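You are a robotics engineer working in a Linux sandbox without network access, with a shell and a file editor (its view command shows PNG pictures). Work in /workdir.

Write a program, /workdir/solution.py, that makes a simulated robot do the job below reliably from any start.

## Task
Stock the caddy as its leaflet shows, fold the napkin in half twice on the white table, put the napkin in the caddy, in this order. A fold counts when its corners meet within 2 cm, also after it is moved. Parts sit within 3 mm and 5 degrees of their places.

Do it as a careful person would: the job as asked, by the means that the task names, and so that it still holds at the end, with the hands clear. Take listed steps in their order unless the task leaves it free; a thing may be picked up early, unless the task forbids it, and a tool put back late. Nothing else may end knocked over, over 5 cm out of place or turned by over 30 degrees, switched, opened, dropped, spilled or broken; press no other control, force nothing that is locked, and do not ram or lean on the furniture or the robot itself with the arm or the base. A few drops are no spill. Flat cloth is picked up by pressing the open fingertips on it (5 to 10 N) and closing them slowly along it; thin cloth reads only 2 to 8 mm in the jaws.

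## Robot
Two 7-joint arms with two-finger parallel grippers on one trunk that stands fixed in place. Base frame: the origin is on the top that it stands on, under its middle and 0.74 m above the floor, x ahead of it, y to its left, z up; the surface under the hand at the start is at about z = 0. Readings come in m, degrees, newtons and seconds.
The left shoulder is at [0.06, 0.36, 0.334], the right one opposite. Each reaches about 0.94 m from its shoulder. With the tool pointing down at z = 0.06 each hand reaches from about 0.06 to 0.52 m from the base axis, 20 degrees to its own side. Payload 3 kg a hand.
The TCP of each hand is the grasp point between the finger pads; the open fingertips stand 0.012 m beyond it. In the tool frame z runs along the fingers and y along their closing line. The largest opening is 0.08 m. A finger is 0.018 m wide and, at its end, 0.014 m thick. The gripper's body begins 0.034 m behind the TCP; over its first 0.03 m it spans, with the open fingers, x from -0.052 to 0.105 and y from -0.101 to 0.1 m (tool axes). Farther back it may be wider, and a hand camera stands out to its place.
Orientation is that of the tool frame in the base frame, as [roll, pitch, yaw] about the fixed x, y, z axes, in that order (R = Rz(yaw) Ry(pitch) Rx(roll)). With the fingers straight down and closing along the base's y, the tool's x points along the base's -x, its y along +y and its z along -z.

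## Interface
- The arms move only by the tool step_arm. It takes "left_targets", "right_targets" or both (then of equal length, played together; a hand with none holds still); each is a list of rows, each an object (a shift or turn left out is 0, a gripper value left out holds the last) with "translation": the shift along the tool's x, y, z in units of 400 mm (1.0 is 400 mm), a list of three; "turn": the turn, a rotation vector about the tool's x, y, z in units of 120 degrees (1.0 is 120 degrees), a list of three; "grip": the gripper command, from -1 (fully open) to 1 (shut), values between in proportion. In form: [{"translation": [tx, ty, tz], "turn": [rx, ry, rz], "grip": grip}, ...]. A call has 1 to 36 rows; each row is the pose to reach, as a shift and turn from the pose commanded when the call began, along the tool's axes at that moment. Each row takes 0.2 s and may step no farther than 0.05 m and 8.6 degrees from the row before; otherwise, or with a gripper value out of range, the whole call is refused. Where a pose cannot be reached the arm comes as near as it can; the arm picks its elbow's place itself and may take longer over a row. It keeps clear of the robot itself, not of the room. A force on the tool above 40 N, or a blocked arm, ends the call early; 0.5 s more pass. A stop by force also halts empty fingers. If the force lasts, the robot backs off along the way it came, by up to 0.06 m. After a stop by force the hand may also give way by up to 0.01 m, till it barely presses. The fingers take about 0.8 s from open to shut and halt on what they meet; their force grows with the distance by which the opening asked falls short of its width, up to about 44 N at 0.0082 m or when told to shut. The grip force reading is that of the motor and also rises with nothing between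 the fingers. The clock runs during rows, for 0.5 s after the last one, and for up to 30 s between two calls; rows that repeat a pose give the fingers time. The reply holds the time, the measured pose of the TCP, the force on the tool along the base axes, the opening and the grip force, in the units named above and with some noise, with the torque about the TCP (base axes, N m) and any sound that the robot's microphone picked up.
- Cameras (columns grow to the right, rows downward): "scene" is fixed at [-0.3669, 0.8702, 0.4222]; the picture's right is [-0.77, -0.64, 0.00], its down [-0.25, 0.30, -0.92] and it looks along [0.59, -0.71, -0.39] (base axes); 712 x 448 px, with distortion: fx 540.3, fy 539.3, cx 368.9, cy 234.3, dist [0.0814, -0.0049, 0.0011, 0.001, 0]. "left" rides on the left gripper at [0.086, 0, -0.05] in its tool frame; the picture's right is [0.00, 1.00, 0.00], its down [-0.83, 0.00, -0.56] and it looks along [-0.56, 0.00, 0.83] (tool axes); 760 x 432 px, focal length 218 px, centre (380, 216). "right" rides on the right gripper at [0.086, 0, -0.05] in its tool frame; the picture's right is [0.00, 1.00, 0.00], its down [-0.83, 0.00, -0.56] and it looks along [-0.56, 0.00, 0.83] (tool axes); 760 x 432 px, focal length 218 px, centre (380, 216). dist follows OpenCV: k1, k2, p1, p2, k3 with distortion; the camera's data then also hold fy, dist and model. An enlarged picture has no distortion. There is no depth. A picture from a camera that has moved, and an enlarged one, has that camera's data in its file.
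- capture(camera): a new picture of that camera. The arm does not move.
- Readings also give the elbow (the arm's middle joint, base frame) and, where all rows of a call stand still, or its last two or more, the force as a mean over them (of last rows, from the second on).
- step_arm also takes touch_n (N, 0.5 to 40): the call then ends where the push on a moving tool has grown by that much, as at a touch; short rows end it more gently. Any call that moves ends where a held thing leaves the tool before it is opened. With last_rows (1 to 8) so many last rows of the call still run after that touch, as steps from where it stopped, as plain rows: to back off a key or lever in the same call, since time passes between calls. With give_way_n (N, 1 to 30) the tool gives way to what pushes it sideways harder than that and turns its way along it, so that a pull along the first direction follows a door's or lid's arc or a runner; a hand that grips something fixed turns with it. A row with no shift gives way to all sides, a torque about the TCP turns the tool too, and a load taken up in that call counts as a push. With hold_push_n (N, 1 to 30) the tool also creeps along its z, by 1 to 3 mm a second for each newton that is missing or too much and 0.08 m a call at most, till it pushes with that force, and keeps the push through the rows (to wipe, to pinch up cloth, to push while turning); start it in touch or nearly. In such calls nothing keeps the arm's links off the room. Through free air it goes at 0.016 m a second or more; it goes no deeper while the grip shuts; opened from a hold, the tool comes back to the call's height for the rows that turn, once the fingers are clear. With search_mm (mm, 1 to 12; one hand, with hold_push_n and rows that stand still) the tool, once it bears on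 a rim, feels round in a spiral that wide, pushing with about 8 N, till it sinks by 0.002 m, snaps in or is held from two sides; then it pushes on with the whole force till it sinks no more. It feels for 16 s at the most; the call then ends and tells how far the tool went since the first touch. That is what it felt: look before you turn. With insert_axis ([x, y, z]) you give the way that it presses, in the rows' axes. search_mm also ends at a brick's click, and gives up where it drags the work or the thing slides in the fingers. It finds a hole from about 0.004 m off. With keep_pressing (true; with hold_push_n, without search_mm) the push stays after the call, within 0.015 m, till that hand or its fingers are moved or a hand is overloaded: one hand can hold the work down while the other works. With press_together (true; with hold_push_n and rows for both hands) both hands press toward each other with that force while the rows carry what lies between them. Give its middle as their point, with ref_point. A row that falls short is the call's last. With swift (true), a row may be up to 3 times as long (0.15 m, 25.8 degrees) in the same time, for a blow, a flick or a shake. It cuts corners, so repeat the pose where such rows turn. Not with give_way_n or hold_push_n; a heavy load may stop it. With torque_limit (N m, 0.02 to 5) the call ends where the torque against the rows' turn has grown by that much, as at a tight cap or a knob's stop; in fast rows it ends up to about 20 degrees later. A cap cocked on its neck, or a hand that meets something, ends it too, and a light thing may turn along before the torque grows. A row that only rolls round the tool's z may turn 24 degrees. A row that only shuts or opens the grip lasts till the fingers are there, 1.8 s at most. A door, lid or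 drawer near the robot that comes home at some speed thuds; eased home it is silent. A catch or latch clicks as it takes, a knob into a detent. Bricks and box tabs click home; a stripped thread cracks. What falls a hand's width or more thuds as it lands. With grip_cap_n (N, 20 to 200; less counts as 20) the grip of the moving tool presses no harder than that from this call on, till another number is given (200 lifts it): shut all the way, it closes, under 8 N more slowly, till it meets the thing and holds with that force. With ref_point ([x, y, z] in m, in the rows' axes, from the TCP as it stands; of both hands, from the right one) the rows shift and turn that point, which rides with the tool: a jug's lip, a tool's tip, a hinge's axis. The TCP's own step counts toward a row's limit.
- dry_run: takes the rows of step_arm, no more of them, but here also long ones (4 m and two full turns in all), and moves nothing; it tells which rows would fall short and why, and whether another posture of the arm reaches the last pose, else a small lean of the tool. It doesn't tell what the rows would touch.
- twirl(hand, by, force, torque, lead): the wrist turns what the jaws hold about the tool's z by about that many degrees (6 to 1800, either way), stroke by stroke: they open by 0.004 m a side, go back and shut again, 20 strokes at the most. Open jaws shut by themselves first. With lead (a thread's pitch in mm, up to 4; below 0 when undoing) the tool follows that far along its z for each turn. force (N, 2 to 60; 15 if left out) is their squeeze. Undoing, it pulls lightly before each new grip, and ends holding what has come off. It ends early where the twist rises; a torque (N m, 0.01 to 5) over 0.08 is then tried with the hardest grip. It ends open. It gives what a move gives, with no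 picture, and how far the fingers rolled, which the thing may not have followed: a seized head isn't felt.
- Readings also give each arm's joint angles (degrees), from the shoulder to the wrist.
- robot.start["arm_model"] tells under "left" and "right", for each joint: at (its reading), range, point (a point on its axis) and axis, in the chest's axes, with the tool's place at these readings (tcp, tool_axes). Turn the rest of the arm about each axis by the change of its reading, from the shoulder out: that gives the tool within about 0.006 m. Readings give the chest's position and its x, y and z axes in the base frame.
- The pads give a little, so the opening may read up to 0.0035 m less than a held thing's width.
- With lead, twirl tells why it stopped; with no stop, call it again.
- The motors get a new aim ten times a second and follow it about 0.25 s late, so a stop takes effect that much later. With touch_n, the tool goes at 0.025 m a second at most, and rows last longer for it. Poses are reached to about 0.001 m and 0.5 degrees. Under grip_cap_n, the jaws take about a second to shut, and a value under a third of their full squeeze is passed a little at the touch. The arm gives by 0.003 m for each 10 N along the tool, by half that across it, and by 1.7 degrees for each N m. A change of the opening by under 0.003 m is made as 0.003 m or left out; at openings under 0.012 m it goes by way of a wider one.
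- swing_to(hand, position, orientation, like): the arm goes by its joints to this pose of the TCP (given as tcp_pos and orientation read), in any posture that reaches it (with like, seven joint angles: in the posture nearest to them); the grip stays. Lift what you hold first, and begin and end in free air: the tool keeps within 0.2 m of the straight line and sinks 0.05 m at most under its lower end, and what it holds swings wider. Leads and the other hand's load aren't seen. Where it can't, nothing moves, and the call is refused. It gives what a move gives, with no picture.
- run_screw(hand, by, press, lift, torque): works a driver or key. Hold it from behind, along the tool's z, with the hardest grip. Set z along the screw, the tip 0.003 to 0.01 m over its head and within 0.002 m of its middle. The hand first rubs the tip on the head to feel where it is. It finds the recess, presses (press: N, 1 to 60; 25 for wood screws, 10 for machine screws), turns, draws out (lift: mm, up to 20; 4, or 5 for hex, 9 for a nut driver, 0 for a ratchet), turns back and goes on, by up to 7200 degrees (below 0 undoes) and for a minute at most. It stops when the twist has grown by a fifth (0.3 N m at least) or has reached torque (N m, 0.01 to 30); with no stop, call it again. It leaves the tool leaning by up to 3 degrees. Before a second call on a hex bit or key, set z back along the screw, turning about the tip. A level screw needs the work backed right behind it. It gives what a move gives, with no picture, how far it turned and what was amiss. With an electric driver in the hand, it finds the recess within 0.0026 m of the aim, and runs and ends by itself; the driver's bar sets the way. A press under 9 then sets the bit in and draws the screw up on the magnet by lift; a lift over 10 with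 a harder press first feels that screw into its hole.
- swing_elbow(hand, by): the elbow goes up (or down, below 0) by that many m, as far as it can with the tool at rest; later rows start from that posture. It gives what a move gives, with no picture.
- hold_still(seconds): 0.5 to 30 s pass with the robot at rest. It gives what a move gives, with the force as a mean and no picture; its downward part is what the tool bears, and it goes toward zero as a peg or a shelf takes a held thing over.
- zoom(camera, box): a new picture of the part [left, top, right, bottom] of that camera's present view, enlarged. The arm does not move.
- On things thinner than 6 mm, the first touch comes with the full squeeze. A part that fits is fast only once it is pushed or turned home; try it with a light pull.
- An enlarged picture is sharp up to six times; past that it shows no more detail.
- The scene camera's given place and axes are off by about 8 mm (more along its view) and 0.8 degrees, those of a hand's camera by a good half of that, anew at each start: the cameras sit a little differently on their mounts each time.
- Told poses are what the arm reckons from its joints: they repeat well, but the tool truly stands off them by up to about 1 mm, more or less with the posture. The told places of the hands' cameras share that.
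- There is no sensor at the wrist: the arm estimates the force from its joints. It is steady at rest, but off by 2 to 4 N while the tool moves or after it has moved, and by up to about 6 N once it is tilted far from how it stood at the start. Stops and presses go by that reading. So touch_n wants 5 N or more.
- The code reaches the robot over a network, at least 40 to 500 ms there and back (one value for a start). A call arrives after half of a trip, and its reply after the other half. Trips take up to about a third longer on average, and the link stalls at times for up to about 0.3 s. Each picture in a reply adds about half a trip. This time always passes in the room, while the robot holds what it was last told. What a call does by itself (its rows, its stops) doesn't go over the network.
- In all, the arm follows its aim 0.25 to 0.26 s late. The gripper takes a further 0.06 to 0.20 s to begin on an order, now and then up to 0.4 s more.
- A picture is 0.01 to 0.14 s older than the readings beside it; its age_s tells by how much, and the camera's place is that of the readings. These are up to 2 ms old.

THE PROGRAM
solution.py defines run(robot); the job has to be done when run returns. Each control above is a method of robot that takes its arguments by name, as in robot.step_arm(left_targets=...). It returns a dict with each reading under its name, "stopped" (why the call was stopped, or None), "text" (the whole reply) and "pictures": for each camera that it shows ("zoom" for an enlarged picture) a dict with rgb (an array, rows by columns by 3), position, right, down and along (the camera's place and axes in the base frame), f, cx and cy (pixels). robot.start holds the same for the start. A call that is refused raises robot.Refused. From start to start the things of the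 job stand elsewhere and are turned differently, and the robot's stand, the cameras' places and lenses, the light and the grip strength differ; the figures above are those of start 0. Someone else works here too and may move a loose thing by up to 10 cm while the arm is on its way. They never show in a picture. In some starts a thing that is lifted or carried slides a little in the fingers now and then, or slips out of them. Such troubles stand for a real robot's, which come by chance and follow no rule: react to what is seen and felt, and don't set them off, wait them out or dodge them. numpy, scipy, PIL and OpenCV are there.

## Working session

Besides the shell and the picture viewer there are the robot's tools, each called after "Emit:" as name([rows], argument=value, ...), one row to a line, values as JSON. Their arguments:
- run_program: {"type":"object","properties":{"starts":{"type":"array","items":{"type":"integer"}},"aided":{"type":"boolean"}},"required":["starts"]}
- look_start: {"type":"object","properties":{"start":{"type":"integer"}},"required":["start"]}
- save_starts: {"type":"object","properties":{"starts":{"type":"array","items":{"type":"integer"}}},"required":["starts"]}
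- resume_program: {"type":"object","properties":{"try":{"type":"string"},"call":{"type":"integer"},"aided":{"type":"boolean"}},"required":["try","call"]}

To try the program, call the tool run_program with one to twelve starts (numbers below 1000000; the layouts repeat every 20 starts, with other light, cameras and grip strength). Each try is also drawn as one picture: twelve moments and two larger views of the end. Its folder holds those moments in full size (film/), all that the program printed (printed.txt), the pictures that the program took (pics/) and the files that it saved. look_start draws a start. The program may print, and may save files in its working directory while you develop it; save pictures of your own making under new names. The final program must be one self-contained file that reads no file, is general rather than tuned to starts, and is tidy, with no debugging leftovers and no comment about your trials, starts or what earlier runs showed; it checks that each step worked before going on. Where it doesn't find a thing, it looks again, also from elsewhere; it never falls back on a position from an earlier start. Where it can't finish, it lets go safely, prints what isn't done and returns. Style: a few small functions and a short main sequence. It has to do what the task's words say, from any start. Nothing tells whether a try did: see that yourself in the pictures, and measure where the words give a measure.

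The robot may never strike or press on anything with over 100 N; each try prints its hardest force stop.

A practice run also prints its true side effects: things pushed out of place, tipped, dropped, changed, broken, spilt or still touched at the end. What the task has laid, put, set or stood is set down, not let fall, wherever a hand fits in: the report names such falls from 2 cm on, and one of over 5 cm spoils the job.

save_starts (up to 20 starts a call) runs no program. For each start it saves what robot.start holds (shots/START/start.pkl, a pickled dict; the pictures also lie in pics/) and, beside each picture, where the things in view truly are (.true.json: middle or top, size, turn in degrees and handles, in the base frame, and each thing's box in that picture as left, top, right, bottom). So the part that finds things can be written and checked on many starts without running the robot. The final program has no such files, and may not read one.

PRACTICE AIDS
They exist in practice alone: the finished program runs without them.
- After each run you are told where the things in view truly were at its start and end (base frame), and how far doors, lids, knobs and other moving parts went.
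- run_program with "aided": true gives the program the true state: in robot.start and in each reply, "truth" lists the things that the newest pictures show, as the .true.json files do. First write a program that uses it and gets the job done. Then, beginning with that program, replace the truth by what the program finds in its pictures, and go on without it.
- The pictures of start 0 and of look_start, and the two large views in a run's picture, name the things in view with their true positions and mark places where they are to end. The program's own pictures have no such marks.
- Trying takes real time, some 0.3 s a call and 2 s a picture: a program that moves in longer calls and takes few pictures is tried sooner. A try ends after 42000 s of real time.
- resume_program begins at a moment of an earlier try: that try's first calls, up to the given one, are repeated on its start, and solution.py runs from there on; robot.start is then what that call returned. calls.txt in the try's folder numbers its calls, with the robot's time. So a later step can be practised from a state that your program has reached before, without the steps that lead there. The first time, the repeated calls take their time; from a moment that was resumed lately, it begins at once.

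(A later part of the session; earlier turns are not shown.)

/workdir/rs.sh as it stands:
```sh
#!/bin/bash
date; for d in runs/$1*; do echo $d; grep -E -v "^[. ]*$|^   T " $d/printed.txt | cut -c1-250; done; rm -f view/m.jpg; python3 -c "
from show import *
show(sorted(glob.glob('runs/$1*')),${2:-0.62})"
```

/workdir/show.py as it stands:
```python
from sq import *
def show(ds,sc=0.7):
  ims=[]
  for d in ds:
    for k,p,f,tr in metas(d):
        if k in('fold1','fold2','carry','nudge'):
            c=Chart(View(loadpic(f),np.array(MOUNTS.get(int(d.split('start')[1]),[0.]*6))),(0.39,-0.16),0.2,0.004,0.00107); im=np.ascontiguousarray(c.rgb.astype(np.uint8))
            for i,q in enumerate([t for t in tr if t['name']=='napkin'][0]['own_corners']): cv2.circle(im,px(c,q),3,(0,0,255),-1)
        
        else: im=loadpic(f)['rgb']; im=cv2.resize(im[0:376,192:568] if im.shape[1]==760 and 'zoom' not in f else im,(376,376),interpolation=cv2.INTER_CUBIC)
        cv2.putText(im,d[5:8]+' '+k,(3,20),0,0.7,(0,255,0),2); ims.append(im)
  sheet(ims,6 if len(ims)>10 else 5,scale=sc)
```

```bash
cd /workdir && ./rs.sh 070 0.8 | tail -50; ls src exp; wc -l src/*
```

```text
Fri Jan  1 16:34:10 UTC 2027
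runs/070_start1
   reshut [('left', 0.0075, 4.8)]
   pinch ('left', [41, 106], 40, 0, 0.0039, 23) 192
   edge [[86,-181],[69,115],[70,107],[75,-175]] [ 1 14  2  1] 0.027
   down [[88,-181],[67,-125],[68,-133],[75,-177]] [ 1 26 14  1] 0.043
   open [[88,-182],[87,-195],[80,-177],[75,-177]] [ 1 21 20  1] 0.041
   over [[88,-182],[86,-196],[80,-177],[75,-177]] [ 1 21 20  1] 0.041
   swept [[90,-181],[88,-214],[81,-199],[76,-176]] [ 1 13 15  1] 0.032
   pat [[90,-181],[89,-213],[81,-195],[76,-176]] [ 1 14 19  1] 0.032
   patted [[90,-181],[89,-213],[80,-194],[76,-176]] [ 1 13 20  1] 0.03
   GAPS 2 {'01': 34, '02': 24, '03': 13, '12': 22, '13': 40, '23': 26}
   end [[90,-181],[89,-213],[80,-194],[76,-176]] [ 1 13 20  1] 0.03
   shape [167, 185, 170, 164] [13, 4, 3, 1] 20 dg 7
real 140.6492257118225 16:27:11
exp:
cl.py
dev.py
e12.py
e14.py
e15.py
e16.py
e17.py
e18.py
e19.py
e20.py
e21.py
e22.py
e23.py
f2.py
fold.py
mounts.py
old
p.py
v.py
v_fold2.py
w.py
w2.py
w3.py
w4.py
w5.py

src:
10_motion.py
20_sight.py
30_parts.py
35_partsight.py
40_stock.py
50_clothsight.py
60_cloth.py
  227 src/10_motion.py
   79 src/20_sight.py
   52 src/30_parts.py
  106 src/35_partsight.py
  157 src/40_stock.py
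   75 src/50_clothsight.py
  391 src/60_cloth.py
 1087 total
```

View /workdir/view/m.jpg

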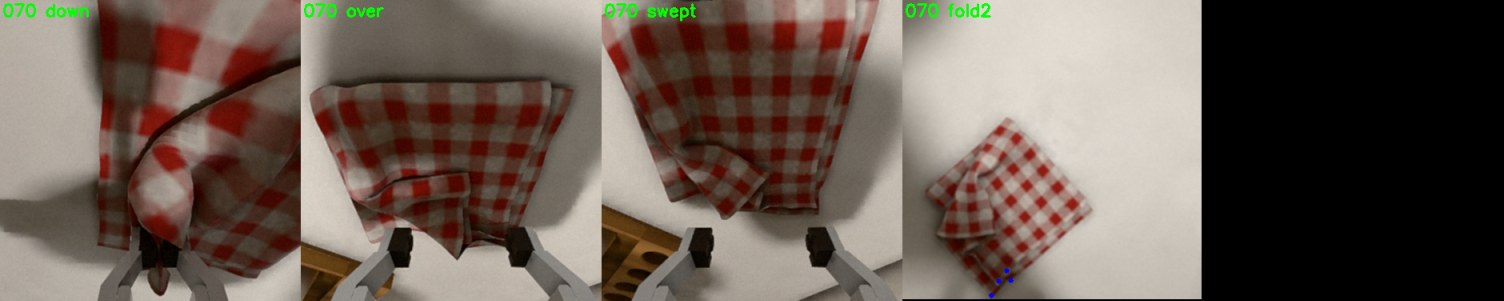

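```bash
cd /workdir && cat src/10_motion.py src/20_sight.py src/50_clothsight.py
```

```text
"""Stocks the table caddy as its leaflet shows, folds the napkin in half twice and lays it in the caddy."""
from collections import namedtuple
from contextlib import suppress
from itertools import product

import cv2
import numpy as np
from scipy import ndimage
from scipy.optimize import least_squares
from scipy.spatial.distance import cdist
from scipy.spatial.transform import Rotation

SIDE = {"left": 1, "right": -1}
UP = np.array([0.0, 0.0, 1.0])
WIDEST = 0.08
FLIP = Rotation.from_euler("y", 180, degrees=True)


class Trouble(Exception):
    """A step did not work."""


def at(spot, z):
    return np.array([spot[0], spot[1], z], float)


def towards(degrees):
    angle = np.radians(degrees)
    return np.stack([np.cos(angle), np.sin(angle)], -1)


def heading(vector):
    return np.degrees(np.arctan2(vector[1], vector[0]))


def length(vector):
    return np.linalg.norm(vector, axis=-1)


def wrapped(degrees, middle=0.0, period=360.0):
    return (degrees - middle + period / 2) % period - period / 2 + middle


# ---------------------------------------------------------------- arms

class Pose(namedtuple("Pose", "x y z yaw tilt lean", defaults=(0.0, 0.0))):
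    """Fingers down. Yaw 0 has the camera on the robot's side, tilt raises the camera, lean tips the hand sideways."""

    @property
    def place(self):
        return np.array(self[:3])

    @property
    def spot(self):
        return np.array(self[:2])

    @property
    def turn(self):
        return Rotation.from_euler("xyz", [self.lean, self.tilt, self.yaw], degrees=True) * FLIP

    def height(self, z):
        return self._replace(z=z)

    def shifted(self, across=(0.0, 0.0), up=0.0):
        return self._replace(x=self.x + across[0], y=self.y + across[1], z=self.z + up)

    def leaning(self, bearing, angle):
        """The same place and yaw, with the wrist tipped by that angle towards the bearing."""
        tilt, lean = angle * towards(self.yaw - bearing)
        return self._replace(tilt=tilt, lean=lean)


class Linkage:
    """One arm's kinematics, to tell beforehand what posture a move leads to."""

    def __init__(self, hand, start):
        self.side = SIDE[hand]
        self.model = {key: np.array(value) for key, value in start["arm_model"][hand].items()}
        self.chest = np.array(start["chest position"]), np.array(start["chest axes"]).T
        self.shoulder = (self.chest[0] + self.chest[1] @ self.model["point"][0])[:2]

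    def forward(self, joints):
        model, (shift, turn), axes, points = self.model, self.chest, [], []
        spins = Rotation.from_rotvec(model["axis"] * (joints - model["at"])[:, None], degrees=True).as_matrix()
        for axis, point, spin in zip(model["axis"], model["point"], spins):
            axes.append(turn @ axis)
            points.append(turn @ point + shift)
            shift, turn = shift + turn @ (point - spin @ point), turn @ spin
        return turn @ model["tcp"] + shift, turn @ model["tool_axes"].T, np.array(axes), np.array(points)

    def solve(self, joints, pose, rounds=3):
        joints, place, turn = np.array(joints, float), pose.place, pose.turn.as_matrix()
        for _ in range(rounds):
            tcp, tool, axes, points = self.forward(joints)
            miss = np.r_[place - tcp, Rotation.from_matrix(turn @ tool.T).as_rotvec()]
            slope = np.vstack([np.cross(axes, tcp - points).T, axes.T])
            step = np.degrees(slope.T @ np.linalg.solve(slope @ slope.T + 1e-5 * np.eye(6), miss))
            joints += step / max(1.0, np.abs(step).max() / 20)
        return joints

    def middle_yaw(self, spot):
        return heading(spot - self.shoulder) + self.side * self.model["range"][6].mean()

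    def unwound(self, pose):
        """The same pose with its yaw counted the way round that the wrist can turn."""
        return pose._replace(yaw=wrapped(pose.yaw, self.middle_yaw(pose.spot)))

    def easy_posture(self, pose):
        """Joint angles for a pose with the elbow straight up."""
        pose, bearing = self.unwound(pose), heading(pose.spot - self.shoulder)
        joints = np.array([-self.side * bearing, 10, 0, 120, 0, 50, self.side * (pose.yaw - bearing)])
        for _ in range(4):
            joints[0], joints[2] = joints[0] + joints[2] / 2, joints[2] / 2
            joints = self.solve(joints, pose, 5)
        return joints

    def follows(self, joints, poses, spare=0.5):
        """Whether the arm gets through the poses with its joints off their ends and its elbow tucked in."""
        low, high = self.model["range"].T
        for pose in poses:
            joints = self.solve(joints, pose)
            tcp, _, _, points = self.forward(joints)
            if (length(tcp - pose.place) > 0.003 or min(*(joints - low), *(high - joints)) < spare
                    or self.side * (points[3][1] - self.shoulder[1]) > 0.17):
                return False
        return True


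def between(routes, speed=0.2, ease=1):
    """Cuts routes of equally many poses, one for each hand, into rows. Changes of pace take ease rows."""
    routes = np.array(routes, float).swapaxes(0, 1)
    rows = [routes[0]] * (ease - 1)
    for first, last in zip(routes, routes[1:]):
        step = last - first
        count = int(max(length(step[:, :3]).max() / (0.2 * speed), length(step[:, 3:]).max() / 7.5)) + 1
        rows += [first + step * (row + 1) / count for row in range(count)]
    rows += [routes[-1]] * (ease - 1)
    rows = [np.mean(rows[row:row + ease], 0) for row in range(len(rows) - ease + 1)]
    return [[Pose(*pose) for pose in track] for track in np.swapaxes(rows, 0, 1)]


class Arms:
    """The robot's controls in base coordinates, with its newest readings."""

    def __init__(self, robot):
        self.robot = robot
        self.now = dict(robot.start)
        self.links = {hand: Linkage(hand, robot.start) for hand in SIDE}
        self.mount = np.zeros(6)
        self.failed_spots = []

    def call(self, name, **arguments):
        try:
            reply = getattr(self.robot, name)(**arguments)
        except self.robot.Refused as refusal:
            raise Trouble(f"{name} was refused: {refusal}") from None
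        self.now.update(reply)
        return reply

    def pose(self, hand):
        turn = Rotation.from_euler("xyz", self.now[hand + "_orientation"], degrees=True)
        lean, tilt, yaw = (turn * FLIP).as_euler("xyz", degrees=True)
        return self.links[hand].unwound(Pose(*self.now[hand + "_tcp_pos"], yaw, tilt, lean))

    def gap(self, hand):
        return self.now[hand + "_finger_gap"]

    def rows(self, hand, poses, gaps):
        here = self.pose(hand)
        back = here.turn.inv()
        rows = [{"translation": (back.apply(pose.place - here.place) / 0.4).tolist(),
                 "turn": ((back * pose.turn).as_rotvec(degrees=True) / 120).tolist()} for pose in poses]
        for row, gap in zip(rows, gaps):
            row["grip"] = float(np.clip(1 - 2 * gap / WIDEST, -1, 1))
        return rows

    def prepare(self, hand, track):
        """Makes sure that the arm can follow the track, if need be by raising an elbow that has drifted aside."""
        if not self.links[hand].follows(self.now[hand + "_joint angles"], track):
            self.call("swing_elbow", hand=hand, by=0.1)
            print('   elbow',hand,np.round(self.now[hand + "_joint angles"]).astype(int).tolist()) #DEBUG
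            if not self.links[hand].follows(self.now[hand + "_joint angles"], track):
                raise Trouble(f"the {hand} arm cannot make a move safely")

    def travel(self, routes, speed=0.2, ease=1, gap=None, **options):
        """Takes the hands together through their poses on straight lines."""
        if not routes:
            return None
        lines = [[self.pose(hand), *map(self.links[hand].unwound, route)] for hand, route in routes.items()]
        tracks = dict(zip(routes, between(lines, speed, ease)))
        for hand, track in tracks.items():
            self.prepare(hand, track)
        for first in range(0, len(track), 36):
            reply = self.call("step_arm", **options, **{
                hand + "_targets": self.rows(hand, track[first:first + 36], [] if gap is None else [gap])
                for hand, track in tracks.items()})
            if "out of reach" in reply["text"] or reply["stopped"] and "touch_n" not in options:
                raise Trouble(f"a move ended early: {reply['stopped'] or 'out of reach'}")
            if reply["stopped"]:
                break
        return reply

    def move(self, hand, *route, **options):
        return self.travel({hand: route}, **options)

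    def settle(self, hand, *route, **options):
        """A move that takes out what the arm falls short by at its end."""
        if len(route) > 1 or length(self.pose(hand).place - route[0].place) > 0.002:
            self.move(hand, *route, **options)
        for _ in range(2):
            if length(self.pose(hand).spot - route[-1].spot) > 0.0004:
                self.move(hand, route[-1])

    def swing(self, hand, pose):
        """Goes through free air by the joints, which also brings the elbow back up."""
        self.call("swing_to", hand=hand, position=pose.place.tolist(),
                  orientation=pose.turn.as_euler("xyz", degrees=True).tolist(),
                  like=self.links[hand].easy_posture(pose).tolist())
        if length(self.pose(hand).place - pose.place) > 0.01:
            raise Trouble(f"the {hand} arm did not get where it was sent")

    def grip(self, hands, gaps, shifts=0.0, rises=0.0, **options):
        """Works the jaws, a row for each gap, with a small move of the hand to go with each."""
        moves = list(zip(np.broadcast_to(shifts, (len(gaps), 2)), np.broadcast_to(rises, len(gaps))))
        return self.call("step_arm", **options, **{
            hand + "_targets": self.rows(hand, [self.pose(hand).shifted(*move) for move in moves], gaps)
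            for hand in hands})


# ---------------------------------------------------------------- sight

EYE = np.array([0.086, 0.0, -0.05])
EYE_AXES = np.array([[0.0, 1.0, 0.0], [-0.827, 0.0, -0.562], [-0.562, 0.0, 0.827]])
FOCAL, FRAME = 218, np.array([760, 432])


class View:
    """A hand camera's picture. The mount is the camera's shift and turn from its told pose, in its own axes."""

    def __init__(self, picture, mount):
        self.rgb = np.asarray(picture["rgb"], np.float32)
        self.white = np.median(self.rgb[self.rgb[..., 2] >= np.percentile(self.rgb[..., 2], 85)], 0)
        self.told = np.array(picture["position"]), np.array([picture[key] for key in ("right", "down", "along")])
        self.focal, self.centre = picture["f"], np.array([picture["cx"], picture["cy"]])
        self.remount(mount)

    def remount(self, mount):
        place, axes = self.told
        self.place = place + mount[:3] @ axes
        self.axes = Rotation.from_rotvec(mount[3:]).as_matrix() @ axes

    def pixels(self, points):
        seen = (points - self.place) @ self.axes.T
        return seen[..., :2] / np.maximum(seen[..., 2:], 1e-3) * self.focal + self.centre

    def spots(self, pixels, z):
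        """Where the rays through these pixels meet a level plane."""
        rays = (pixels - self.centre) / self.focal @ self.axes[:2] + self.axes[2]
        return self.place[:2] + rays[..., :2] * ((z - self.place[2]) / rays[..., 2])[..., None]


class Chart:
    """A level plane of a view redrawn from straight above, rows along x and columns along y."""

    def __init__(self, view, middle, reach, z, step=0.001):
        self.origin, self.step = np.asarray(middle) - reach, step
        count = int(2 * reach / step) + 1
        self.grid = self.origin + step * np.dstack(np.indices((count, count)))
        pixels = view.pixels(np.dstack([self.grid, np.full((count, count), z)]))
        self.rgb = cv2.remap(view.rgb, pixels.astype(np.float32), None, cv2.INTER_LINEAR)
        self.logs = np.log((cv2.GaussianBlur(self.rgb, (0, 0), 1) + 6) / (view.white + 6))

    @property
    def shades(self):
        """Red over green, green over blue and brightness, as logarithms that are zero for white."""
        return np.dstack([-np.diff(self.logs), self.logs[..., 1]])

    def outline(self, mask):
        contours, _ = cv2.findContours(mask.astype(np.uint8), cv2.RETR_EXTERNAL, cv2.CHAIN_APPROX_NONE)
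        return self.origin + self.step * max(contours, key=cv2.contourArea)[:, 0, ::-1]

    def read(self, layer, spots):
        cells = np.clip(np.round((spots - self.origin) / self.step).astype(int), 0, len(layer) - 1)
        return layer[cells[..., 0], cells[..., 1]]


def disc(radius):
    return cv2.getStructuringElement(cv2.MORPH_ELLIPSE, (2 * radius + 1,) * 2)


def opened(mask, radius):
    return cv2.morphologyEx(mask.astype(np.uint8), cv2.MORPH_OPEN, disc(radius))


def closed(mask, radius):
    return cv2.morphologyEx(mask.astype(np.uint8), cv2.MORPH_CLOSE, disc(radius))


def look(arms, middle, reach, z):
    """The right hand's picture of a level disc, enlarged as far as that allows."""
    pose = arms.pose("right")
    rim = np.array([at(middle + reach * way, z) for way in towards(np.arange(0, 360, 15))])
    seen = (pose.turn.inv().apply(rim - pose.place) - EYE) @ EYE_AXES.T
    pixels = np.clip(seen[:, :2] / np.maximum(seen[:, 2:], 0.01) * FOCAL + FRAME / 2, 0, FRAME).round()
    reply = arms.call("zoom", camera="right", box=[int(edge) for edge in (*pixels.min(0), *pixels.max(0))])
    return View(reply["pictures"]["zoom"], arms.mount)


# ---------------------------------------------------------------- seeing the napkin

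CLOTH, CHECKS = 0.33, 0.029
Edge = namedtuple("Edge", "spot inward merit")


class Napkin:
    """The checked cloth as it lies in a chart. Its outline runs anticlockwise."""

    def __init__(self, chart):
        red, yellow, _ = np.moveaxis(chart.shades, 2, 0)
        self.chart, dye = chart, red - 0.6 * np.maximum(yellow, 0)
        patches, count = ndimage.label(closed(opened(dye > 0.09, 1), 10))
        checks = ndimage.sum_labels(dye > 0.5, patches, np.arange(count + 1))
        if checks[1:].max(initial=0) < 1000:
            raise Trouble("the napkin is not in sight")
        self.mask = ndimage.binary_fill_holes(patches == 1 + checks[1:].argmax())
        self.outline = chart.outline(self.mask)
        self.spots, self.shade = chart.grid[self.mask], chart.logs[self.mask][:, 1]
        self.area, self.middle = len(self.spots) * chart.step ** 2, self.spots.mean(0)
        self.heaped = self.area < 0.53 * CLOTH ** 2

    def nearest(self, spots):
        return self.outline[length(self.outline - spots[..., None, :]).argmin(-1)]

    def weave(self, spot, bearing):
        """How clearly the checks near a spot run along and across the bearing, as they do along a hem."""
        near = length(self.spots - spot) < 0.045
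        spots, shade = self.spots[near][::3], self.shade[near][::3]
        bearings = bearing + np.arange(-9, 10, 3)
        waves = [np.exp(2j * np.pi / CHECKS * spots @ towards(bearings + side).T) for side in (0, 90)]
        return np.abs((shade - shade.mean()) @ waves).min(0).max() / (len(shade) * shade.std())

    def tips(self):
        """The outline's sharp points. The merit is high at the cloth's own corners."""
        around = towards(np.arange(0, 360, 5)) * np.array([0.02, 0.028, 0.036])[:, None, None]
        covered = self.chart.read(self.mask, self.outline[:, None, None] + around)
        angles = 360 * covered.mean((1, 2))
        tips = []
        for index in np.argsort(angles)[:np.sum(angles < 150)]:
            spot, inward = self.outline[index], heading(around[covered[index]].sum(0))
            if all(length(spot - tip.spot) > 0.03 for tip in tips):
                tips.append(Edge(spot, inward, self.weave(spot, inward + 45) - abs(angles[index] - 88) / 150))
        return tips

    def edges(self):
        """Spots all along the outline. The merit is high at hems and low at folds."""
        chords = np.roll(self.outline, -30, 0) - np.roll(self.outline, 30, 0)
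        return [Edge(spot, heading(chord) + 90, self.weave(spot, heading(chord)))
                for spot, chord in zip(self.outline[::8], chords[::8])]

    def sides(self):
        """Both ends of each straight stretch of the outline, the longest first."""
        ends = cv2.approxPolyDP(np.float32(self.outline), 0.025, True)[:, 0].astype(float)
        return sorted(zip(ends, np.roll(ends, -1, 0)), key=lambda side: -length(side[1] - side[0]))

    def bears(self, grasp):
        """Whether both fingertips would stand on cloth."""
        pads = np.array(list(product((-0.007, 0.007), (-0.029, -0.02, 0.02, 0.029))))
        return self.chart.read(self.mask, grasp.spot + pads @ towards(grasp.yaw + np.array([0, 90]))).all()

    def frame(self, bearing):
        """The corners where four lines along its edges meet, anticlockwise from the near right one."""
        middle, size, angle = cv2.minAreaRect(np.float32(self.outline))
        shares = (self.outline - middle) @ towards(np.array([angle, angle + 90])).T / size
        sectors = angle + heading(shares.T)
        lines = []
        for outward in wrapped(angle, bearing, 90) + np.array([180, 270, 0, 90]):
            edge = np.float32(1000 * self.outline[np.abs(wrapped(sectors - outward)) < 40])
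            way, through = cv2.fitLine(edge, cv2.DIST_HUBER, 0, 0, 0).reshape(2, 2) / 1000
            lines.append(np.cross(at(through, 1), at(way, 0)))
        corners = np.cross(lines, np.roll(lines, -1, 0))
        return corners[:, :2] / corners[:, 2:]
```

```bash
cd /workdir && cat src/60_cloth.py
```

```text
# ---------------------------------------------------------------- handling the napkin

# The part of the table that both hands reach, the heading along which they draw the cloth side by side,
# and the bounds that they keep to while they work on it.
BENCH, AHEAD = np.array([0.38, -0.135]), 40
BOUNDS = np.float32([(0.12, -0.2), (0.3, -0.4), (0.78, -0.4), (0.78, -0.06), (0.54, -0.045), (0.54, 0.165), (0.12, 0.165)])
BENCH_AXES = towards(np.array([AHEAD, AHEAD + 90]))
ASIDE = {"left": Pose(0.33, 0.14, 0.25, -45), "right": Pose(0.5, -0.5, 0.24, 0)}
OVERVIEW = Pose(0.51, -0.21, 0.29, 0, 30)
SKIM, PLEAT, HANG = 0.019, 0.049, 0.145
OPEN_HAND = hand_points(WIDEST)


def bench(ahead, left):
    return BENCH + (ahead, left) @ BENCH_AXES


def see_napkin(arms):
    arms.swing("right", OVERVIEW)
    return Napkin(Chart(look(arms, BENCH, 0.28, 0), BENCH, 0.3, 0.002))


def eased(arms, hand, grasp):
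    """Near its own shoulder an arm cannot press lightly, so the wrist is tipped away from it as far as needed."""
    outward = grasp.spot - arms.links[hand].shoulder
    tilt = 280 * max(0.432 - length(outward), 0) / np.cos(np.radians(grasp.yaw - heading(outward)))
    return grasp._replace(tilt=tilt)


def clear_of_left(arms, grasp):
    """Whether the right hand and forearm would keep off the left hand."""
    left, forearm = arms.pose("left"), np.linspace(arms.links["right"].shoulder, grasp.spot)
    hands = [pose.place + pose.turn.apply(OPEN_HAND) for pose in (left, grasp)]
    return cdist(*hands).min() > 0.05 and length(forearm - left.spot).min() > 0.115


def workable(arms, hand, grasp):
    """Whether the hand has room for a pinch, at a spot where none has just failed."""
    links = arms.links[hand]
    spots = (grasp.place + grasp.turn.apply(OPEN_HAND))[:, :2]
    return (-14 < grasp.tilt < 37 and length(grasp.spot - links.shoulder) < 0.76
            and abs(wrapped(grasp.yaw - links.middle_yaw(grasp.spot))) < 155
            and all(length(grasp.spot - spot) > 0.05 for spot in arms.failed_spots[-4:])
            and all(cv2.pointPolygonTest(BOUNDS, spot, False) > 0 for spot in spots)
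            and (arms.gap("left") > 0.03 or clear_of_left(arms, grasp)))


def first_workable(arms, hand, napkin, grasps):
    grasps = (eased(arms, hand, grasp) for grasp in grasps if napkin.bears(grasp))
    return next((grasp for grasp in grasps if workable(arms, hand, grasp)), None)


def check_hold(arms, hands):
    if not all(0.0011 < arms.gap(hand) < 0.02 for hand in hands):
        raise Trouble("the napkin is not between the fingers")


def shut(arms, hands, rise=0.0):
    """Eases off the table and shuts the jaws. Where the cloth halts them early, they bite again."""
    gap = max(map(arms.gap, hands))
    arms.grip(hands, [gap, gap, gap / 2, 0], rises=rise)
    for wider in (0.004, 0.004, 0.008):
        loose = [hand for hand in hands if arms.now[hand + "_grasp_force"] < 13 or arms.gap(hand) > 0.006]
        if loose:
            print('   reshut',[(h,arms.gap(h),arms.now[h+'_grasp_force']) for h in loose]) #DEBUG
            arms.grip(loose, [max(map(arms.gap, loose)) + wider])
            arms.grip(loose, [0])
    print('   pinch',*[(h,vu(arms.pose(h).spot),round(arms.pose(h).yaw),round(arms.pose(h).tilt),arms.gap(h),round(arms.now[h+'_grasp_force'])) for h in hands],round(arms.now['time_s'])) #DEBUG
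    check_hold(arms, hands)


def stroke(arms, hands, widths, push, pinning=(0.0, 0.0)):
    """Works the jaws through the widths with the fingertips pressed on the cloth. The pinning finger stays put."""
    gaps = [widths[0]] * 5
    for width in widths[1:]:
        gaps += [*np.linspace(gaps[-1], width, int(abs(gaps[-1] - width) / 0.0036) + 2)[1:]]
    shifts, down = np.outer(gaps[0] - np.array(gaps), pinning) / 2, arms.pose([*hands][-1]).turn.inv().apply(-UP)
    stopped = arms.grip(hands, gaps, shifts, hold_push_n=push, insert_axis=down.tolist())["stopped"]
    if stopped and "left the tool" not in stopped:
        raise Trouble(f"a pinch ended early: {stopped}")
    return stopped


def skim(arms, grasps):
    arms.travel({hand: [grasp.height(SKIM + abs(grasp.tilt) / 10000)] for hand, grasp in grasps.items()})


def gather(arms, grasps, wide, push=8, **options):
    """Pushes up a pleat and takes hold of it."""
    skim(arms, grasps)
    for _ in range(3):
        stopped = stroke(arms, grasps, (wide, 0.013), push, **options)
        wide = max(map(arms.gap, grasps))
        if wide < 0.022:
            break
    shut(arms, grasps, 0.0015 + 0.0003 * push * (not stopped))


def hover(arms, grasps, gap):
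    if None in grasps.values():
        raise Trouble("the napkin cannot be handled where it lies")
    for hand, grasp in grasps.items():
        arms.swing(hand, grasp.height(0.13))
    arms.travel({hand: [grasp.height(0.045)] for hand, grasp in grasps.items()}, gap=gap)


def pinch(arms, grasps, **options):
    arms.failed_spots += [grasp.spot for grasp in grasps.values() if grasp]
    hover(arms, grasps, PLEAT)
    gather(arms, grasps, PLEAT, **options)
    arms.failed_spots.clear()


def lift(arms, poses):
    arms.travel({hand: [arms.pose(hand).shifted(up=0.06), pose] for hand, pose in poses.items()}, speed=0.16, ease=3)


def trail(arms, ends, bearing, steps, **options):
    """Moves the cloth along the bearing by steps that are given as distances behind and above the ends."""
    arms.travel({hand: [end.shifted(-back * towards(bearing), up) for back, up in steps]
                 for hand, end in ends.items()}, **options)
    check_hold(arms, ends)


def lay_halves(arms, ends, bearing, hang=HANG):
    """Lays down cloth that hangs in two halves. A calm, shallow landing keeps their hems from tucking under."""
    trail(arms, ends, bearing, [(hang + 0.09, hang + 0.03)], speed=0.14, ease=3)
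    landing = [(hang + 0.08, hang + 0.01), (hang - 0.03, hang - 0.03), (0.02, 0.012), (0, 0)]
    trail(arms, ends, bearing, landing, speed=0.11, ease=3)
    cz(arms,'landed') #DEBUG
    lay_over(arms, SIDE, bearing, 0.05)


def span(arms):
    return length(arms.pose("left").place - arms.pose("right").place)


def abreast(arms, middle, z, bearing, apart):
    """Where both hands get when they move as one, to face the bearing on either side of a spot."""
    turn = wrapped(bearing + 90 - heading(arms.pose("left").spot - arms.pose("right").spot))
    return {hand: Pose(*(middle + side * apart / 2 * towards(bearing + 90)), z, arms.pose(hand).yaw + turn)
            for hand, side in SIDE.items()}


def lay_taut(arms, z, releasing):
    """Pulls the cloth taut between the hands, swings its lower edge out and draws it towards the robot."""
    aloft = bench(0.085, -0.01), 0.35, AHEAD
    lift(arms, abreast(arms, *aloft, max(span(arms) - 0.015, 0.2)))
    check_hold(arms, SIDE)
    arms.travel({hand: [pose] for hand, pose in abreast(arms, *aloft, 0.44).items()}, speed=0.02, touch_n=7)
    print('   taut %.3f'%span(arms),[round(float(arms.now[h+'_ft_force'][:2]@BENCH_AXES[1])) for h in SIDE]) #DEBUG
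    apart = span(arms) - 0.007
    slant = np.interp(apart, (0.305, 0.335), (0, 1))
    bearing, hang = AHEAD + 18 * slant, 0.265 - 0.05 * slant
    end = bench(0.11 * slant - 0.115, -0.167 - 0.075 * slant) + apart / 2 * towards(bearing + 90)
    landing = [(hang, hang + 0.04), (hang - 0.04, hang - 0.025), (0.02, 0.012), (0, 0)]
    trail(arms, abreast(arms, end, max(z, 0.022 + 0.03 * slant), bearing, apart), bearing + 180, landing, speed=0.18)
    lay_over(arms, releasing, bearing + 180, 0.035)
    let_go(arms, releasing)


def lay_over(arms, hands, bearing, sweep):
    """The jaws open, and the rear finger tips the standing pleat over ahead."""
    shifts = np.outer([0.005, 0.015, 0.025, (0.015 + sweep) / 2, sweep], towards(bearing))
    arms.grip(hands, [0.02, 0.04, 0.04, 0.04, 0.04], shifts, [0, 0, 0.002, 0.008, 0.02])


def let_go(arms, hands):
    """Sets down what the hands hold and raises them."""
    holding = [hand for hand in hands if arms.gap(hand) < 0.03]
    astray = {hand: arms.pose(hand) for hand in holding if max(arms.pose(hand)[1:3]) > 0.08}
    with suppress(Trouble):
        arms.travel({hand: [pose._replace(y=min(pose.y, 0.05), z=0.06)] for hand, pose in astray.items()}, speed=0.12)
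    if holding:
        arms.grip(holding, [0.04], rises=0.004)
    low = {hand: arms.pose(hand) for hand in hands if arms.pose(hand).z < 0.12}
    outward = np.clip(max([0, *((BENCH - pose.spot) @ BENCH_AXES[0] - 0.05 for pose in low.values())]), 0, 0.08)
    arms.travel({hand: [pose.height(0.05)] for hand, pose in low.items() if pose.z < 0.04})
    with suppress(Trouble):
        arms.travel({hand: [pose.shifted(up=0.04), pose.shifted(outward * BENCH_AXES[0]).height(0.15)]
                     for hand, pose in low.items()}, gap=WIDEST)


def stand_back(arms):
    """Frees both hands and takes the left one out of the picture."""
    let_go(arms, SIDE)
    way = ASIDE["left"].spot - arms.pose("left").spot
    with suppress(Trouble):
        if span(arms) < 0.2:
            arms.move("left", arms.pose("left").shifted(0.45 * way, 0.03))
    if length(arms.pose("left").place - ASIDE["left"].place) > 0.01:
        arms.swing("left", ASIDE["left"])


def edge_grasps(hand, edges, score):
    """Pinches that close along the outline, the best first."""
    return [Pose(*(edge.spot + 0.015 * towards(edge.inward)), 0, wrapped(edge.inward, -60 * SIDE[hand], 180))
            for edge in sorted(edges, key=score, reverse=True)]


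def draw_out(arms, heaped):
    """Trails the cloth over the table from the left hand. A heap first hangs, so that its lowest corner comes last."""
    yaw = AHEAD - 90
    route = [arms.pose("left").height(0.07)]
    if heaped:
        far = Pose(*bench(0.01, -0.165), 0.475, yaw).leaning(AHEAD + 90, 25)
        arms.move("left", route.pop().height(0.13), far.shifted(0.015 * BENCH_AXES[1]))
        arms.move("left", far, speed=0.01)
    route += [Pose(*bench(0.115, 0.22), 0.09, yaw), Pose(*bench(0.135, 0.27), 0.08, yaw - 20)]
    arms.move("left", *route, speed=0.14)
    check_hold(arms, ["left"])


def first_hold(arms, napkin):
    """A corner for the left hand, the leftmost one if the cloth lies open, or else an outlying piece of hem."""
    pull = BENCH_AXES[1] * (0 if napkin.heaped else 3)
    corners = [Pose(*(tip.spot + depth * towards(tip.inward)), 0, tip.inward + turn)
               for tip in sorted(napkin.tips(), key=lambda tip: -tip.merit - tip.spot @ pull) if tip.merit > 0.2
               for depth, turn in product((0.04, 0.052), (0, 180))]
    hems = edge_grasps("left", napkin.edges(), lambda edge: edge.merit + 2 * length(edge.spot - napkin.middle))
    return first_workable(arms, "left", napkin, corners + hems)


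def second_hold(arms, napkin):
    """A piece of hem by a corner next to the held one. Near the opposite corner, the halves would hang together."""
    held = arms.pose("left").spot
    farthest = min(length(napkin.outline - held).max() - 0.07, CLOTH)
    corners = [tip.spot for tip in napkin.tips() if tip.merit > 0.3 and 0.22 < length(tip.spot - held) < farthest]

    def score(edge):
        away = length(edge.spot - held)
        by_corner = any(length(edge.spot - corner) < 0.06 for corner in corners)
        return edge.merit + 0.3 * by_corner - 5 * max(away - farthest, 0.24 - away, 0)

    edges = [edge for edge in napkin.edges() if length(edge.spot - held) > 0.215]
    return first_workable(arms, "right", napkin, edge_grasps("right", edges, score))


def shake_out(arms, napkin):
    """The left hand keeps a corner while the right one tries hems, till the cloth falls open between them."""
    arms.swing("right", ASIDE["right"])
    pinch(arms, {"left": first_hold(arms, napkin)})
    draw_out(arms, napkin.heaped)
    arms.failed_spots.append(arms.pose("left").spot)
    for laid in range(3):
        napkin = see_napkin(arms)
        if laid and not napkin.heaped:
            return
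        pinch(arms, {"right": second_hold(arms, napkin)})
        lay_taut(arms, 0.05, ["right"])


def side_holds(arms, napkin):
    """A pinch for each hand at the ends of a long straight side that faces away from the robot, if there is one."""
    for right, left in napkin.sides():
        bearing, grasps = heading(left - right), {}
        for hand, end in (("right", right), ("left", left)):
            spots = napkin.nearest(end - SIDE[hand] * np.arange(0.016, 0.12, 0.004)[:, None] * towards(bearing))
            grasps[hand] = first_workable(arms, hand, napkin, [
                Pose(*(spot + 0.034 * towards(bearing + 90)), 0, bearing - 180) for spot in spots])
        if (all(grasps.values()) and abs(wrapped(bearing - AHEAD - 80)) < 40
                and length(grasps["left"].spot - grasps["right"].spot) > 0.205):
            return grasps
    return None


def shape(napkin, ahead, across, stray):
    """The napkin's corners, if it lies as a rectangle with its sides in those ranges, else None."""
    corners = napkin.frame(AHEAD)
    sides, (least, most) = length(np.roll(corners, -1, 0) - corners), np.transpose([ahead, across] * 2)
    strays = [*length(napkin.nearest(corners) - corners),
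              *(abs(cv2.pointPolygonTest(np.float32(corners), spot, True)) for spot in napkin.outline)]
    if (sides>least-0.05).all(): print('   shape',np.round(1000*sides).astype(int).tolist(),np.round(1000*np.array(strays[:4])).astype(int).tolist(),round(1000*max(strays[4:])),'dg',round(1000*float(np.diff(length(corners[:2]-corners[2:]))[0]))) #DEBUG
    return corners if np.all((least < sides) & (sides < most)) and max(strays) < stray else None


def lying(arms, ahead, across, stray):
    """Stands back and gives the napkin's corners, provided that it has that shape."""
    stand_back(arms)
    corners = shape(see_napkin(arms), ahead, across, stray)
    if corners is None:
        raise Trouble("the napkin does not lie straight")
    return corners


def spread(arms):
    """Shakes the napkin out, then smooths it by one hem and by the opposite one till it lies square."""
    smoothed = 0
    for _ in range(14):
        stand_back(arms)
        napkin = see_napkin(arms)
        if smoothed >= 2 and shape(napkin, (0.278, 0.335), (0.316, 0.342), 0.008 + 0.002 * smoothed) is not None:
            return napkin
        if arms.now['time_s']>GIVE_UP: raise RuntimeError('no spread') #DEBUG
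        grasps = None if napkin.heaped or smoothed > 4 else side_holds(arms, napkin)
        with suppress(Trouble):
            if grasps:
                pinch(arms, grasps)
                lay_taut(arms, 0.022, SIDE)
                smoothed += 1
            else:
                smoothed = 0
                shake_out(arms, napkin)
    raise Trouble("the napkin would not lie open")


def square_up(arms, napkin):
    """Strokes the napkin outwards along its shorter diagonal, so that its halves will match."""
    corners = napkin.frame(AHEAD)
    skew = (corners[2] - corners[1]) @ (corners[1:3].sum(0) - corners[::3].sum(0))
    print('   skew %.1f'%np.degrees(skew/0.33/0.59)) #DEBUG
    tips = dict(zip(("right", "left"), corners[1::2] if skew > 0 else corners[::2]))
    way, ends = towards(heading(tips["left"] - tips["right"])), {}
    for hand, tip in tips.items():
        spots = tip - SIDE[hand] * np.outer(np.arange(0.05, 0.15, 0.005), way)
        ends[hand] = first_workable(arms, hand, napkin, [
            Pose(*spot, 0, heading(spot - arms.links[hand].shoulder)) for spot in spots])
    hover(arms, ends, 0.032)
    skim(arms, {hand: end.shifted(-SIDE[hand] * 0.014 * way) for hand, end in ends.items()})
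    arms.travel({hand: [arms.pose(hand)] * 6 + [end.height(arms.pose(hand).z)] for hand, end in ends.items()},
                speed=0.012, hold_push_n=8)
    cz(arms,'ironed'); print('   ',[arms.now[h+'_ft_force'] for h in SIDE]) #DEBUG


def fold_first(arms, corners):
    """Lifted by the middles of two opposite hems, the napkin hangs in halves and is laid down so."""
    grasps = {}
    for hand, near, far in (("right", *corners[:2]), ("left", *corners[:1:-1])):
        along, left = towards(heading(far - near) + np.array([0, 90]))
        grasp = Pose(*(far - CLOTH / 2 * along - SIDE[hand] * 0.014 * left), 0, heading(-left))
        grasps[hand] = eased(arms, hand, grasp)
    pinch(arms, grasps)
    apart = span(arms) + 0.003
    lift(arms, abreast(arms, bench(0.03, -0.025), HANG + 0.05, AHEAD, apart))
    shot(arms,'hang1') #DEBUG
    lay_halves(arms, abreast(arms, bench(-0.072, -0.022), 0.022, AHEAD, apart), AHEAD + 180)


def raise_ridge(arms, crease, hem):
    """The left hand puckers the crease and pinches the hems, pressing hard so that the lower layer comes along."""
    arms.swing("left", crease.height(0.13))
    arms.move("left", crease, gap=PLEAT)
    skim(arms, {"left": crease})
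    stroke(arms, ["left"], (PLEAT, 0.029), 8)
    cz(arms,'crease') #DEBUG
    arms.move("left", crease, hem, gap=0.05)
    gather(arms, {"left": hem}, 0.05, 20)


def fold_second(arms, corners):
    """A ridge is raised across the middle, at the first crease and at the hems, and both hands lift it."""
    bearing = heading(corners[2:].sum(0) - corners[:2].sum(0)) - 90
    along, left = towards(bearing + np.array([0, 90]))
    hem = Pose(*(corners[1:3].mean(0) - 0.028 * along), 0.045, bearing, 33)
    crease = Pose(*(hem.spot - 0.125 * along), 0.017, bearing)
    arms.move("right", crease.shifted(0.03 * along - 0.24 * left, 0.17), gap=0.04)
    raise_ridge(arms, crease.height(hem.z), hem)
    shot(arms,'pinch2','left'); cz(arms,'hem') #DEBUG
    over = crease.shifted(-0.016 * along, 0.028)
    arms.move("right", over.shifted(-0.08 * left, 0.015), over, crease.shifted(-0.008 * along, 0.012))
    arms.move("right", crease, speed=0.08)
    shut(arms, ["right"])
    cz(arms,'both') #DEBUG
    ends = {"left": Pose(*bench(0.065, -0.115), 0.023, AHEAD, 33), "right": Pose(*bench(-0.06, -0.115), 0.02, AHEAD)}
    lift(arms, {hand: end.shifted(0.12 * left, HANG + 0.03) for hand, end in ends.items()})
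    shot(arms,'hang2'); cz(arms,'hang') #DEBUG
    lay_halves(arms, ends, AHEAD - 90)


def stow(arms, corners, caddy):
    """Takes the folded napkin by its second crease and draws it low over the caddy's rim into the tray."""
    yaw = heading(corners[1] - corners[0])
    inward = towards(yaw + 90)
    grasp = Pose(*(corners[:2].mean(0) + 0.01 * inward), 0, yaw, 20)
    pinch(arms, {"right": grasp}, pinning=inward)
    shot(arms,'pinch3') #DEBUG
    gate = Pose(*caddy.spot(TRAY_MIDDLE + (-0.015, 0.17)), 0.062, caddy.angle - 18, 20)
    inside = Pose(*caddy.spot(TRAY_MIDDLE + (0, -0.01)), 0.062, caddy.angle, 20, -8)
    end = Pose(*caddy.spot(TRAY_MIDDLE + (0, -0.04)), 0.035, caddy.angle, 20, -14)
    arms.move("right", grasp.height(0.03), gate, speed=0.07)
    shot(arms,'gate') #DEBUG
    if DRY: arms.move('right',gate.height(0.04)); lay_over(arms,['right'],-90,0.035); return stand_back(arms) #DEBUG
    arms.move("right", inside, speed=0.07)
    shot(arms,'inside') #DEBUG
    arms.move("right", end, speed=0.07)
    shot(arms,'end') #DEBUG
    check_hold(arms, ["right"])
    lay_over(arms, ["right"], caddy.angle - 90, 0.025)
    arms.move("right", arms.pose("right").shifted(up=0.05), end.height(0.2))
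```

```bash
cd /workdir && cat exp/cl.py exp/w.py exp/p.py exp/e23.py; cat build.sh rs.sh
```

```text
def P(*v): return np.array(v,float)
def vu(p): return np.round(1000*(np.array(p)[...,:2]-BENCH)@BENCH_AXES.T).astype(int).tolist()
def nap(a,tag=''):
    t=truth(a,'napkin')
    if t:
        c=np.array(t[0]['own_corners'])
        print('   T',tag,vu(c),'z',np.round(c[:,2]*1000).astype(int),'open',t[0]['lies_open'],'top',t[0]['top_z'])
        return c
def gaps(c,tag=''):
    if c is not None: print('   GAPS',tag,{f'{i}{j}':int(1000*length(c[i]-c[j])) for i,j in combinations(range(4),2) if length(c[i]-c[j])<0.12})
_look=look
KIND=['survey']
def look(a,*x):
    v=_look(a,*x); note(a,KIND[0])
    if KIND[0]!='survey': nap(a,KIND[0])
    return v
def shot(a,tag,cam='right',box=None):
    a.call('zoom',camera=cam,box=box) if box else a.call('capture',camera=cam)
    note(a,tag); return nap(a,tag)
def corners(a):
    t=truth(a,'napkin'); return np.array(t[0]['own_corners']) if t else None
def draglay(a,h,d,drop,run,z1=0.02):
    p=a.pose(h)
    return [p.height(drop+0.03).shifted(-0.02*d),p.height(drop+0.03).shifted((run-drop-0.05)*d),p.height(drop-0.02).shifted((run-drop+0.02)*d),p.height(0.035).shifted((run-0.025)*d),p.height(z1).shifted(run*d)]
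def begin(a):
    s=which(a); a.mount=np.array(MOUNTS[s]); a.swing('left',ASIDE['left']); return s

def cz(a,tag):
    t=truth(a,'napkin')
    if t: c=np.array(t[0]['own_corners']); print('  ',tag,str(vu(c)).replace(', ',','),np.round(1000*c[:,2]).astype(int),t[0]['top_z'])
def conv(a,hand,frm,s,depth=0.046,lean=2,push=14,top=0.10,z=0.027,short=0.0,over=0.0,turn=0,pat=False):
    v0,v1=(0.146,-0.184)[::-s]; way=s*BENCH_AXES[1]; b=heading(way); u=0.076-frm
    w=depth+0.012; p=Pose(*bench(u,v0+s*(depth-w/2)),0.045,40).leaning(b+180,lean)
    a.swing(hand,p.height(0.1)); a.move(hand,p,gap=w)
    gather(a,{hand:p},w,push,pinning=way); cz(a,'edge')
    p=a.pose(hand); run=abs(v1-v0)-2*depth+0.008-short
    arc=[p.shifted((run+over)/2*(1-c)*way).height(z+top*s_)._replace(yaw=p.yaw+turn*(1-c)/2) for c,s_ in towards(np.arange(30,166,22.5))]
    end=p.shifted(run*way).height(z)._replace(yaw=p.yaw+turn)
    a.move(hand,*arc,end,speed=0.12); shot(a,'down',hand); cz(a,'down')
    a.grip([hand],[0.02,0.04,0.06],np.outer([0.008,0.018,0.028],way)); cz(a,'open')
    p=Pose(*(end.spot+(0.018-u)*BENCH_AXES[0]-0.03*way),0.07,-50 if hand=='left' else 130)
    a.move(hand,a.pose(hand).height(0.07),p,gap=0.06); shot(a,'over',hand); cz(a,'over')
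    a.move(hand,p.height(0.031),p.height(0.027).shifted(0.085*way),speed=0.08); cz(a,'swept')
    if pat:
        q=p.shifted(0.045*way); a.move(hand,a.pose(hand).height(0.05),q.height(0.05),q.height(0.026)); a.grip([hand],[0.06]*6,hold_push_n=6); cz(a,'pat')
        a.move(hand,q.height(0.06)); cz(a,'patted')
    a.move(hand,a.pose(hand).height(0.09)); shot(a,'swept',hand)
    a.move(hand,a.pose(hand).height(0.13))
def main(a):
    global CAP
    CAP=1000; a.mount=np.array(MOUNTS[1]); a.swing('right',ASIDE['right']); test(a)
    stand_back(a); KIND[0]='fold2'; n=see_napkin(a); gaps(corners(a),'2'); cz(a,'end'); shape(n,(0.13,0.2),(0.13,0.2),0.03)
def test(a): conv(a,'left',0.035,-1,over=0.02,turn=12,pat=True)
def main(a):
    global CAP,GIVE_UP,DRY
    s=which(a); DRY=s in CLOTH_ONLY; CAP=400 if DRY else 600
    if DRY: a.mount=np.array(MOUNTS[s]); caddy=Caddy(0.357,-0.52,0)
    a.swing('left',ASIDE['left'])
    if not DRY: caddy=stock_caddy(a); a.move('right',a.pose('right').height(0.22),gap=WIDEST); print('MOUNT',a.mount.round(5).tolist(),caddy)
    GIVE_UP=CAP-130
    for _ in range(3):
      try:
        KIND[0]='spread'; square_up(a,spread(a))
        q=lying(a,(0.26,0.345),(0.31,0.35),0.025); print('   skew %.1f'%np.degrees((q[2]-q[1])@(q[1:3].sum(0)-q[::3].sum(0))/0.33/0.59))
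        fold_first(a,q); KIND[0]='fold1'
        fold_second(a,lying(a,(0.14,0.182),(0.29,0.36),0.03)); KIND[0]='fold2'
        stow(a,lying(a,(0.13,0.2),(0.13,0.2),0.03),caddy); KIND[0]='carry'
        if DRY: return see_napkin(a)
        a.move('right',Pose(0.42,-0.5,0.25,0,30)); look(a,caddy.spot(),0.2,0.01)
        return gaps(corners(a),'3')
      except Trouble: pass
_see=see_napkin
def see_napkin(a):
    n=_see(a); print("   A%.2f"%(n.area/CLOTH**2))
    if KIND[0]!='spread': cz(a,KIND[0]); gaps(corners(a))
    return n
CLOTH_ONLY=(1,2,3,5,6,9)
#!/bin/bash
cat src/[0-8]*.py exp/dev.py "$@" > solution.py && python3 -m py_compile solution.py && date
#!/bin/bash
date; for d in runs/$1*; do echo $d; grep -E -v "^[. ]*$|^   T " $d/printed.txt | cut -c1-250; done; rm -f view/m.jpg; python3 -c "
from show import *
show(sorted(glob.glob('runs/$1*')),${2:-0.62})"
```

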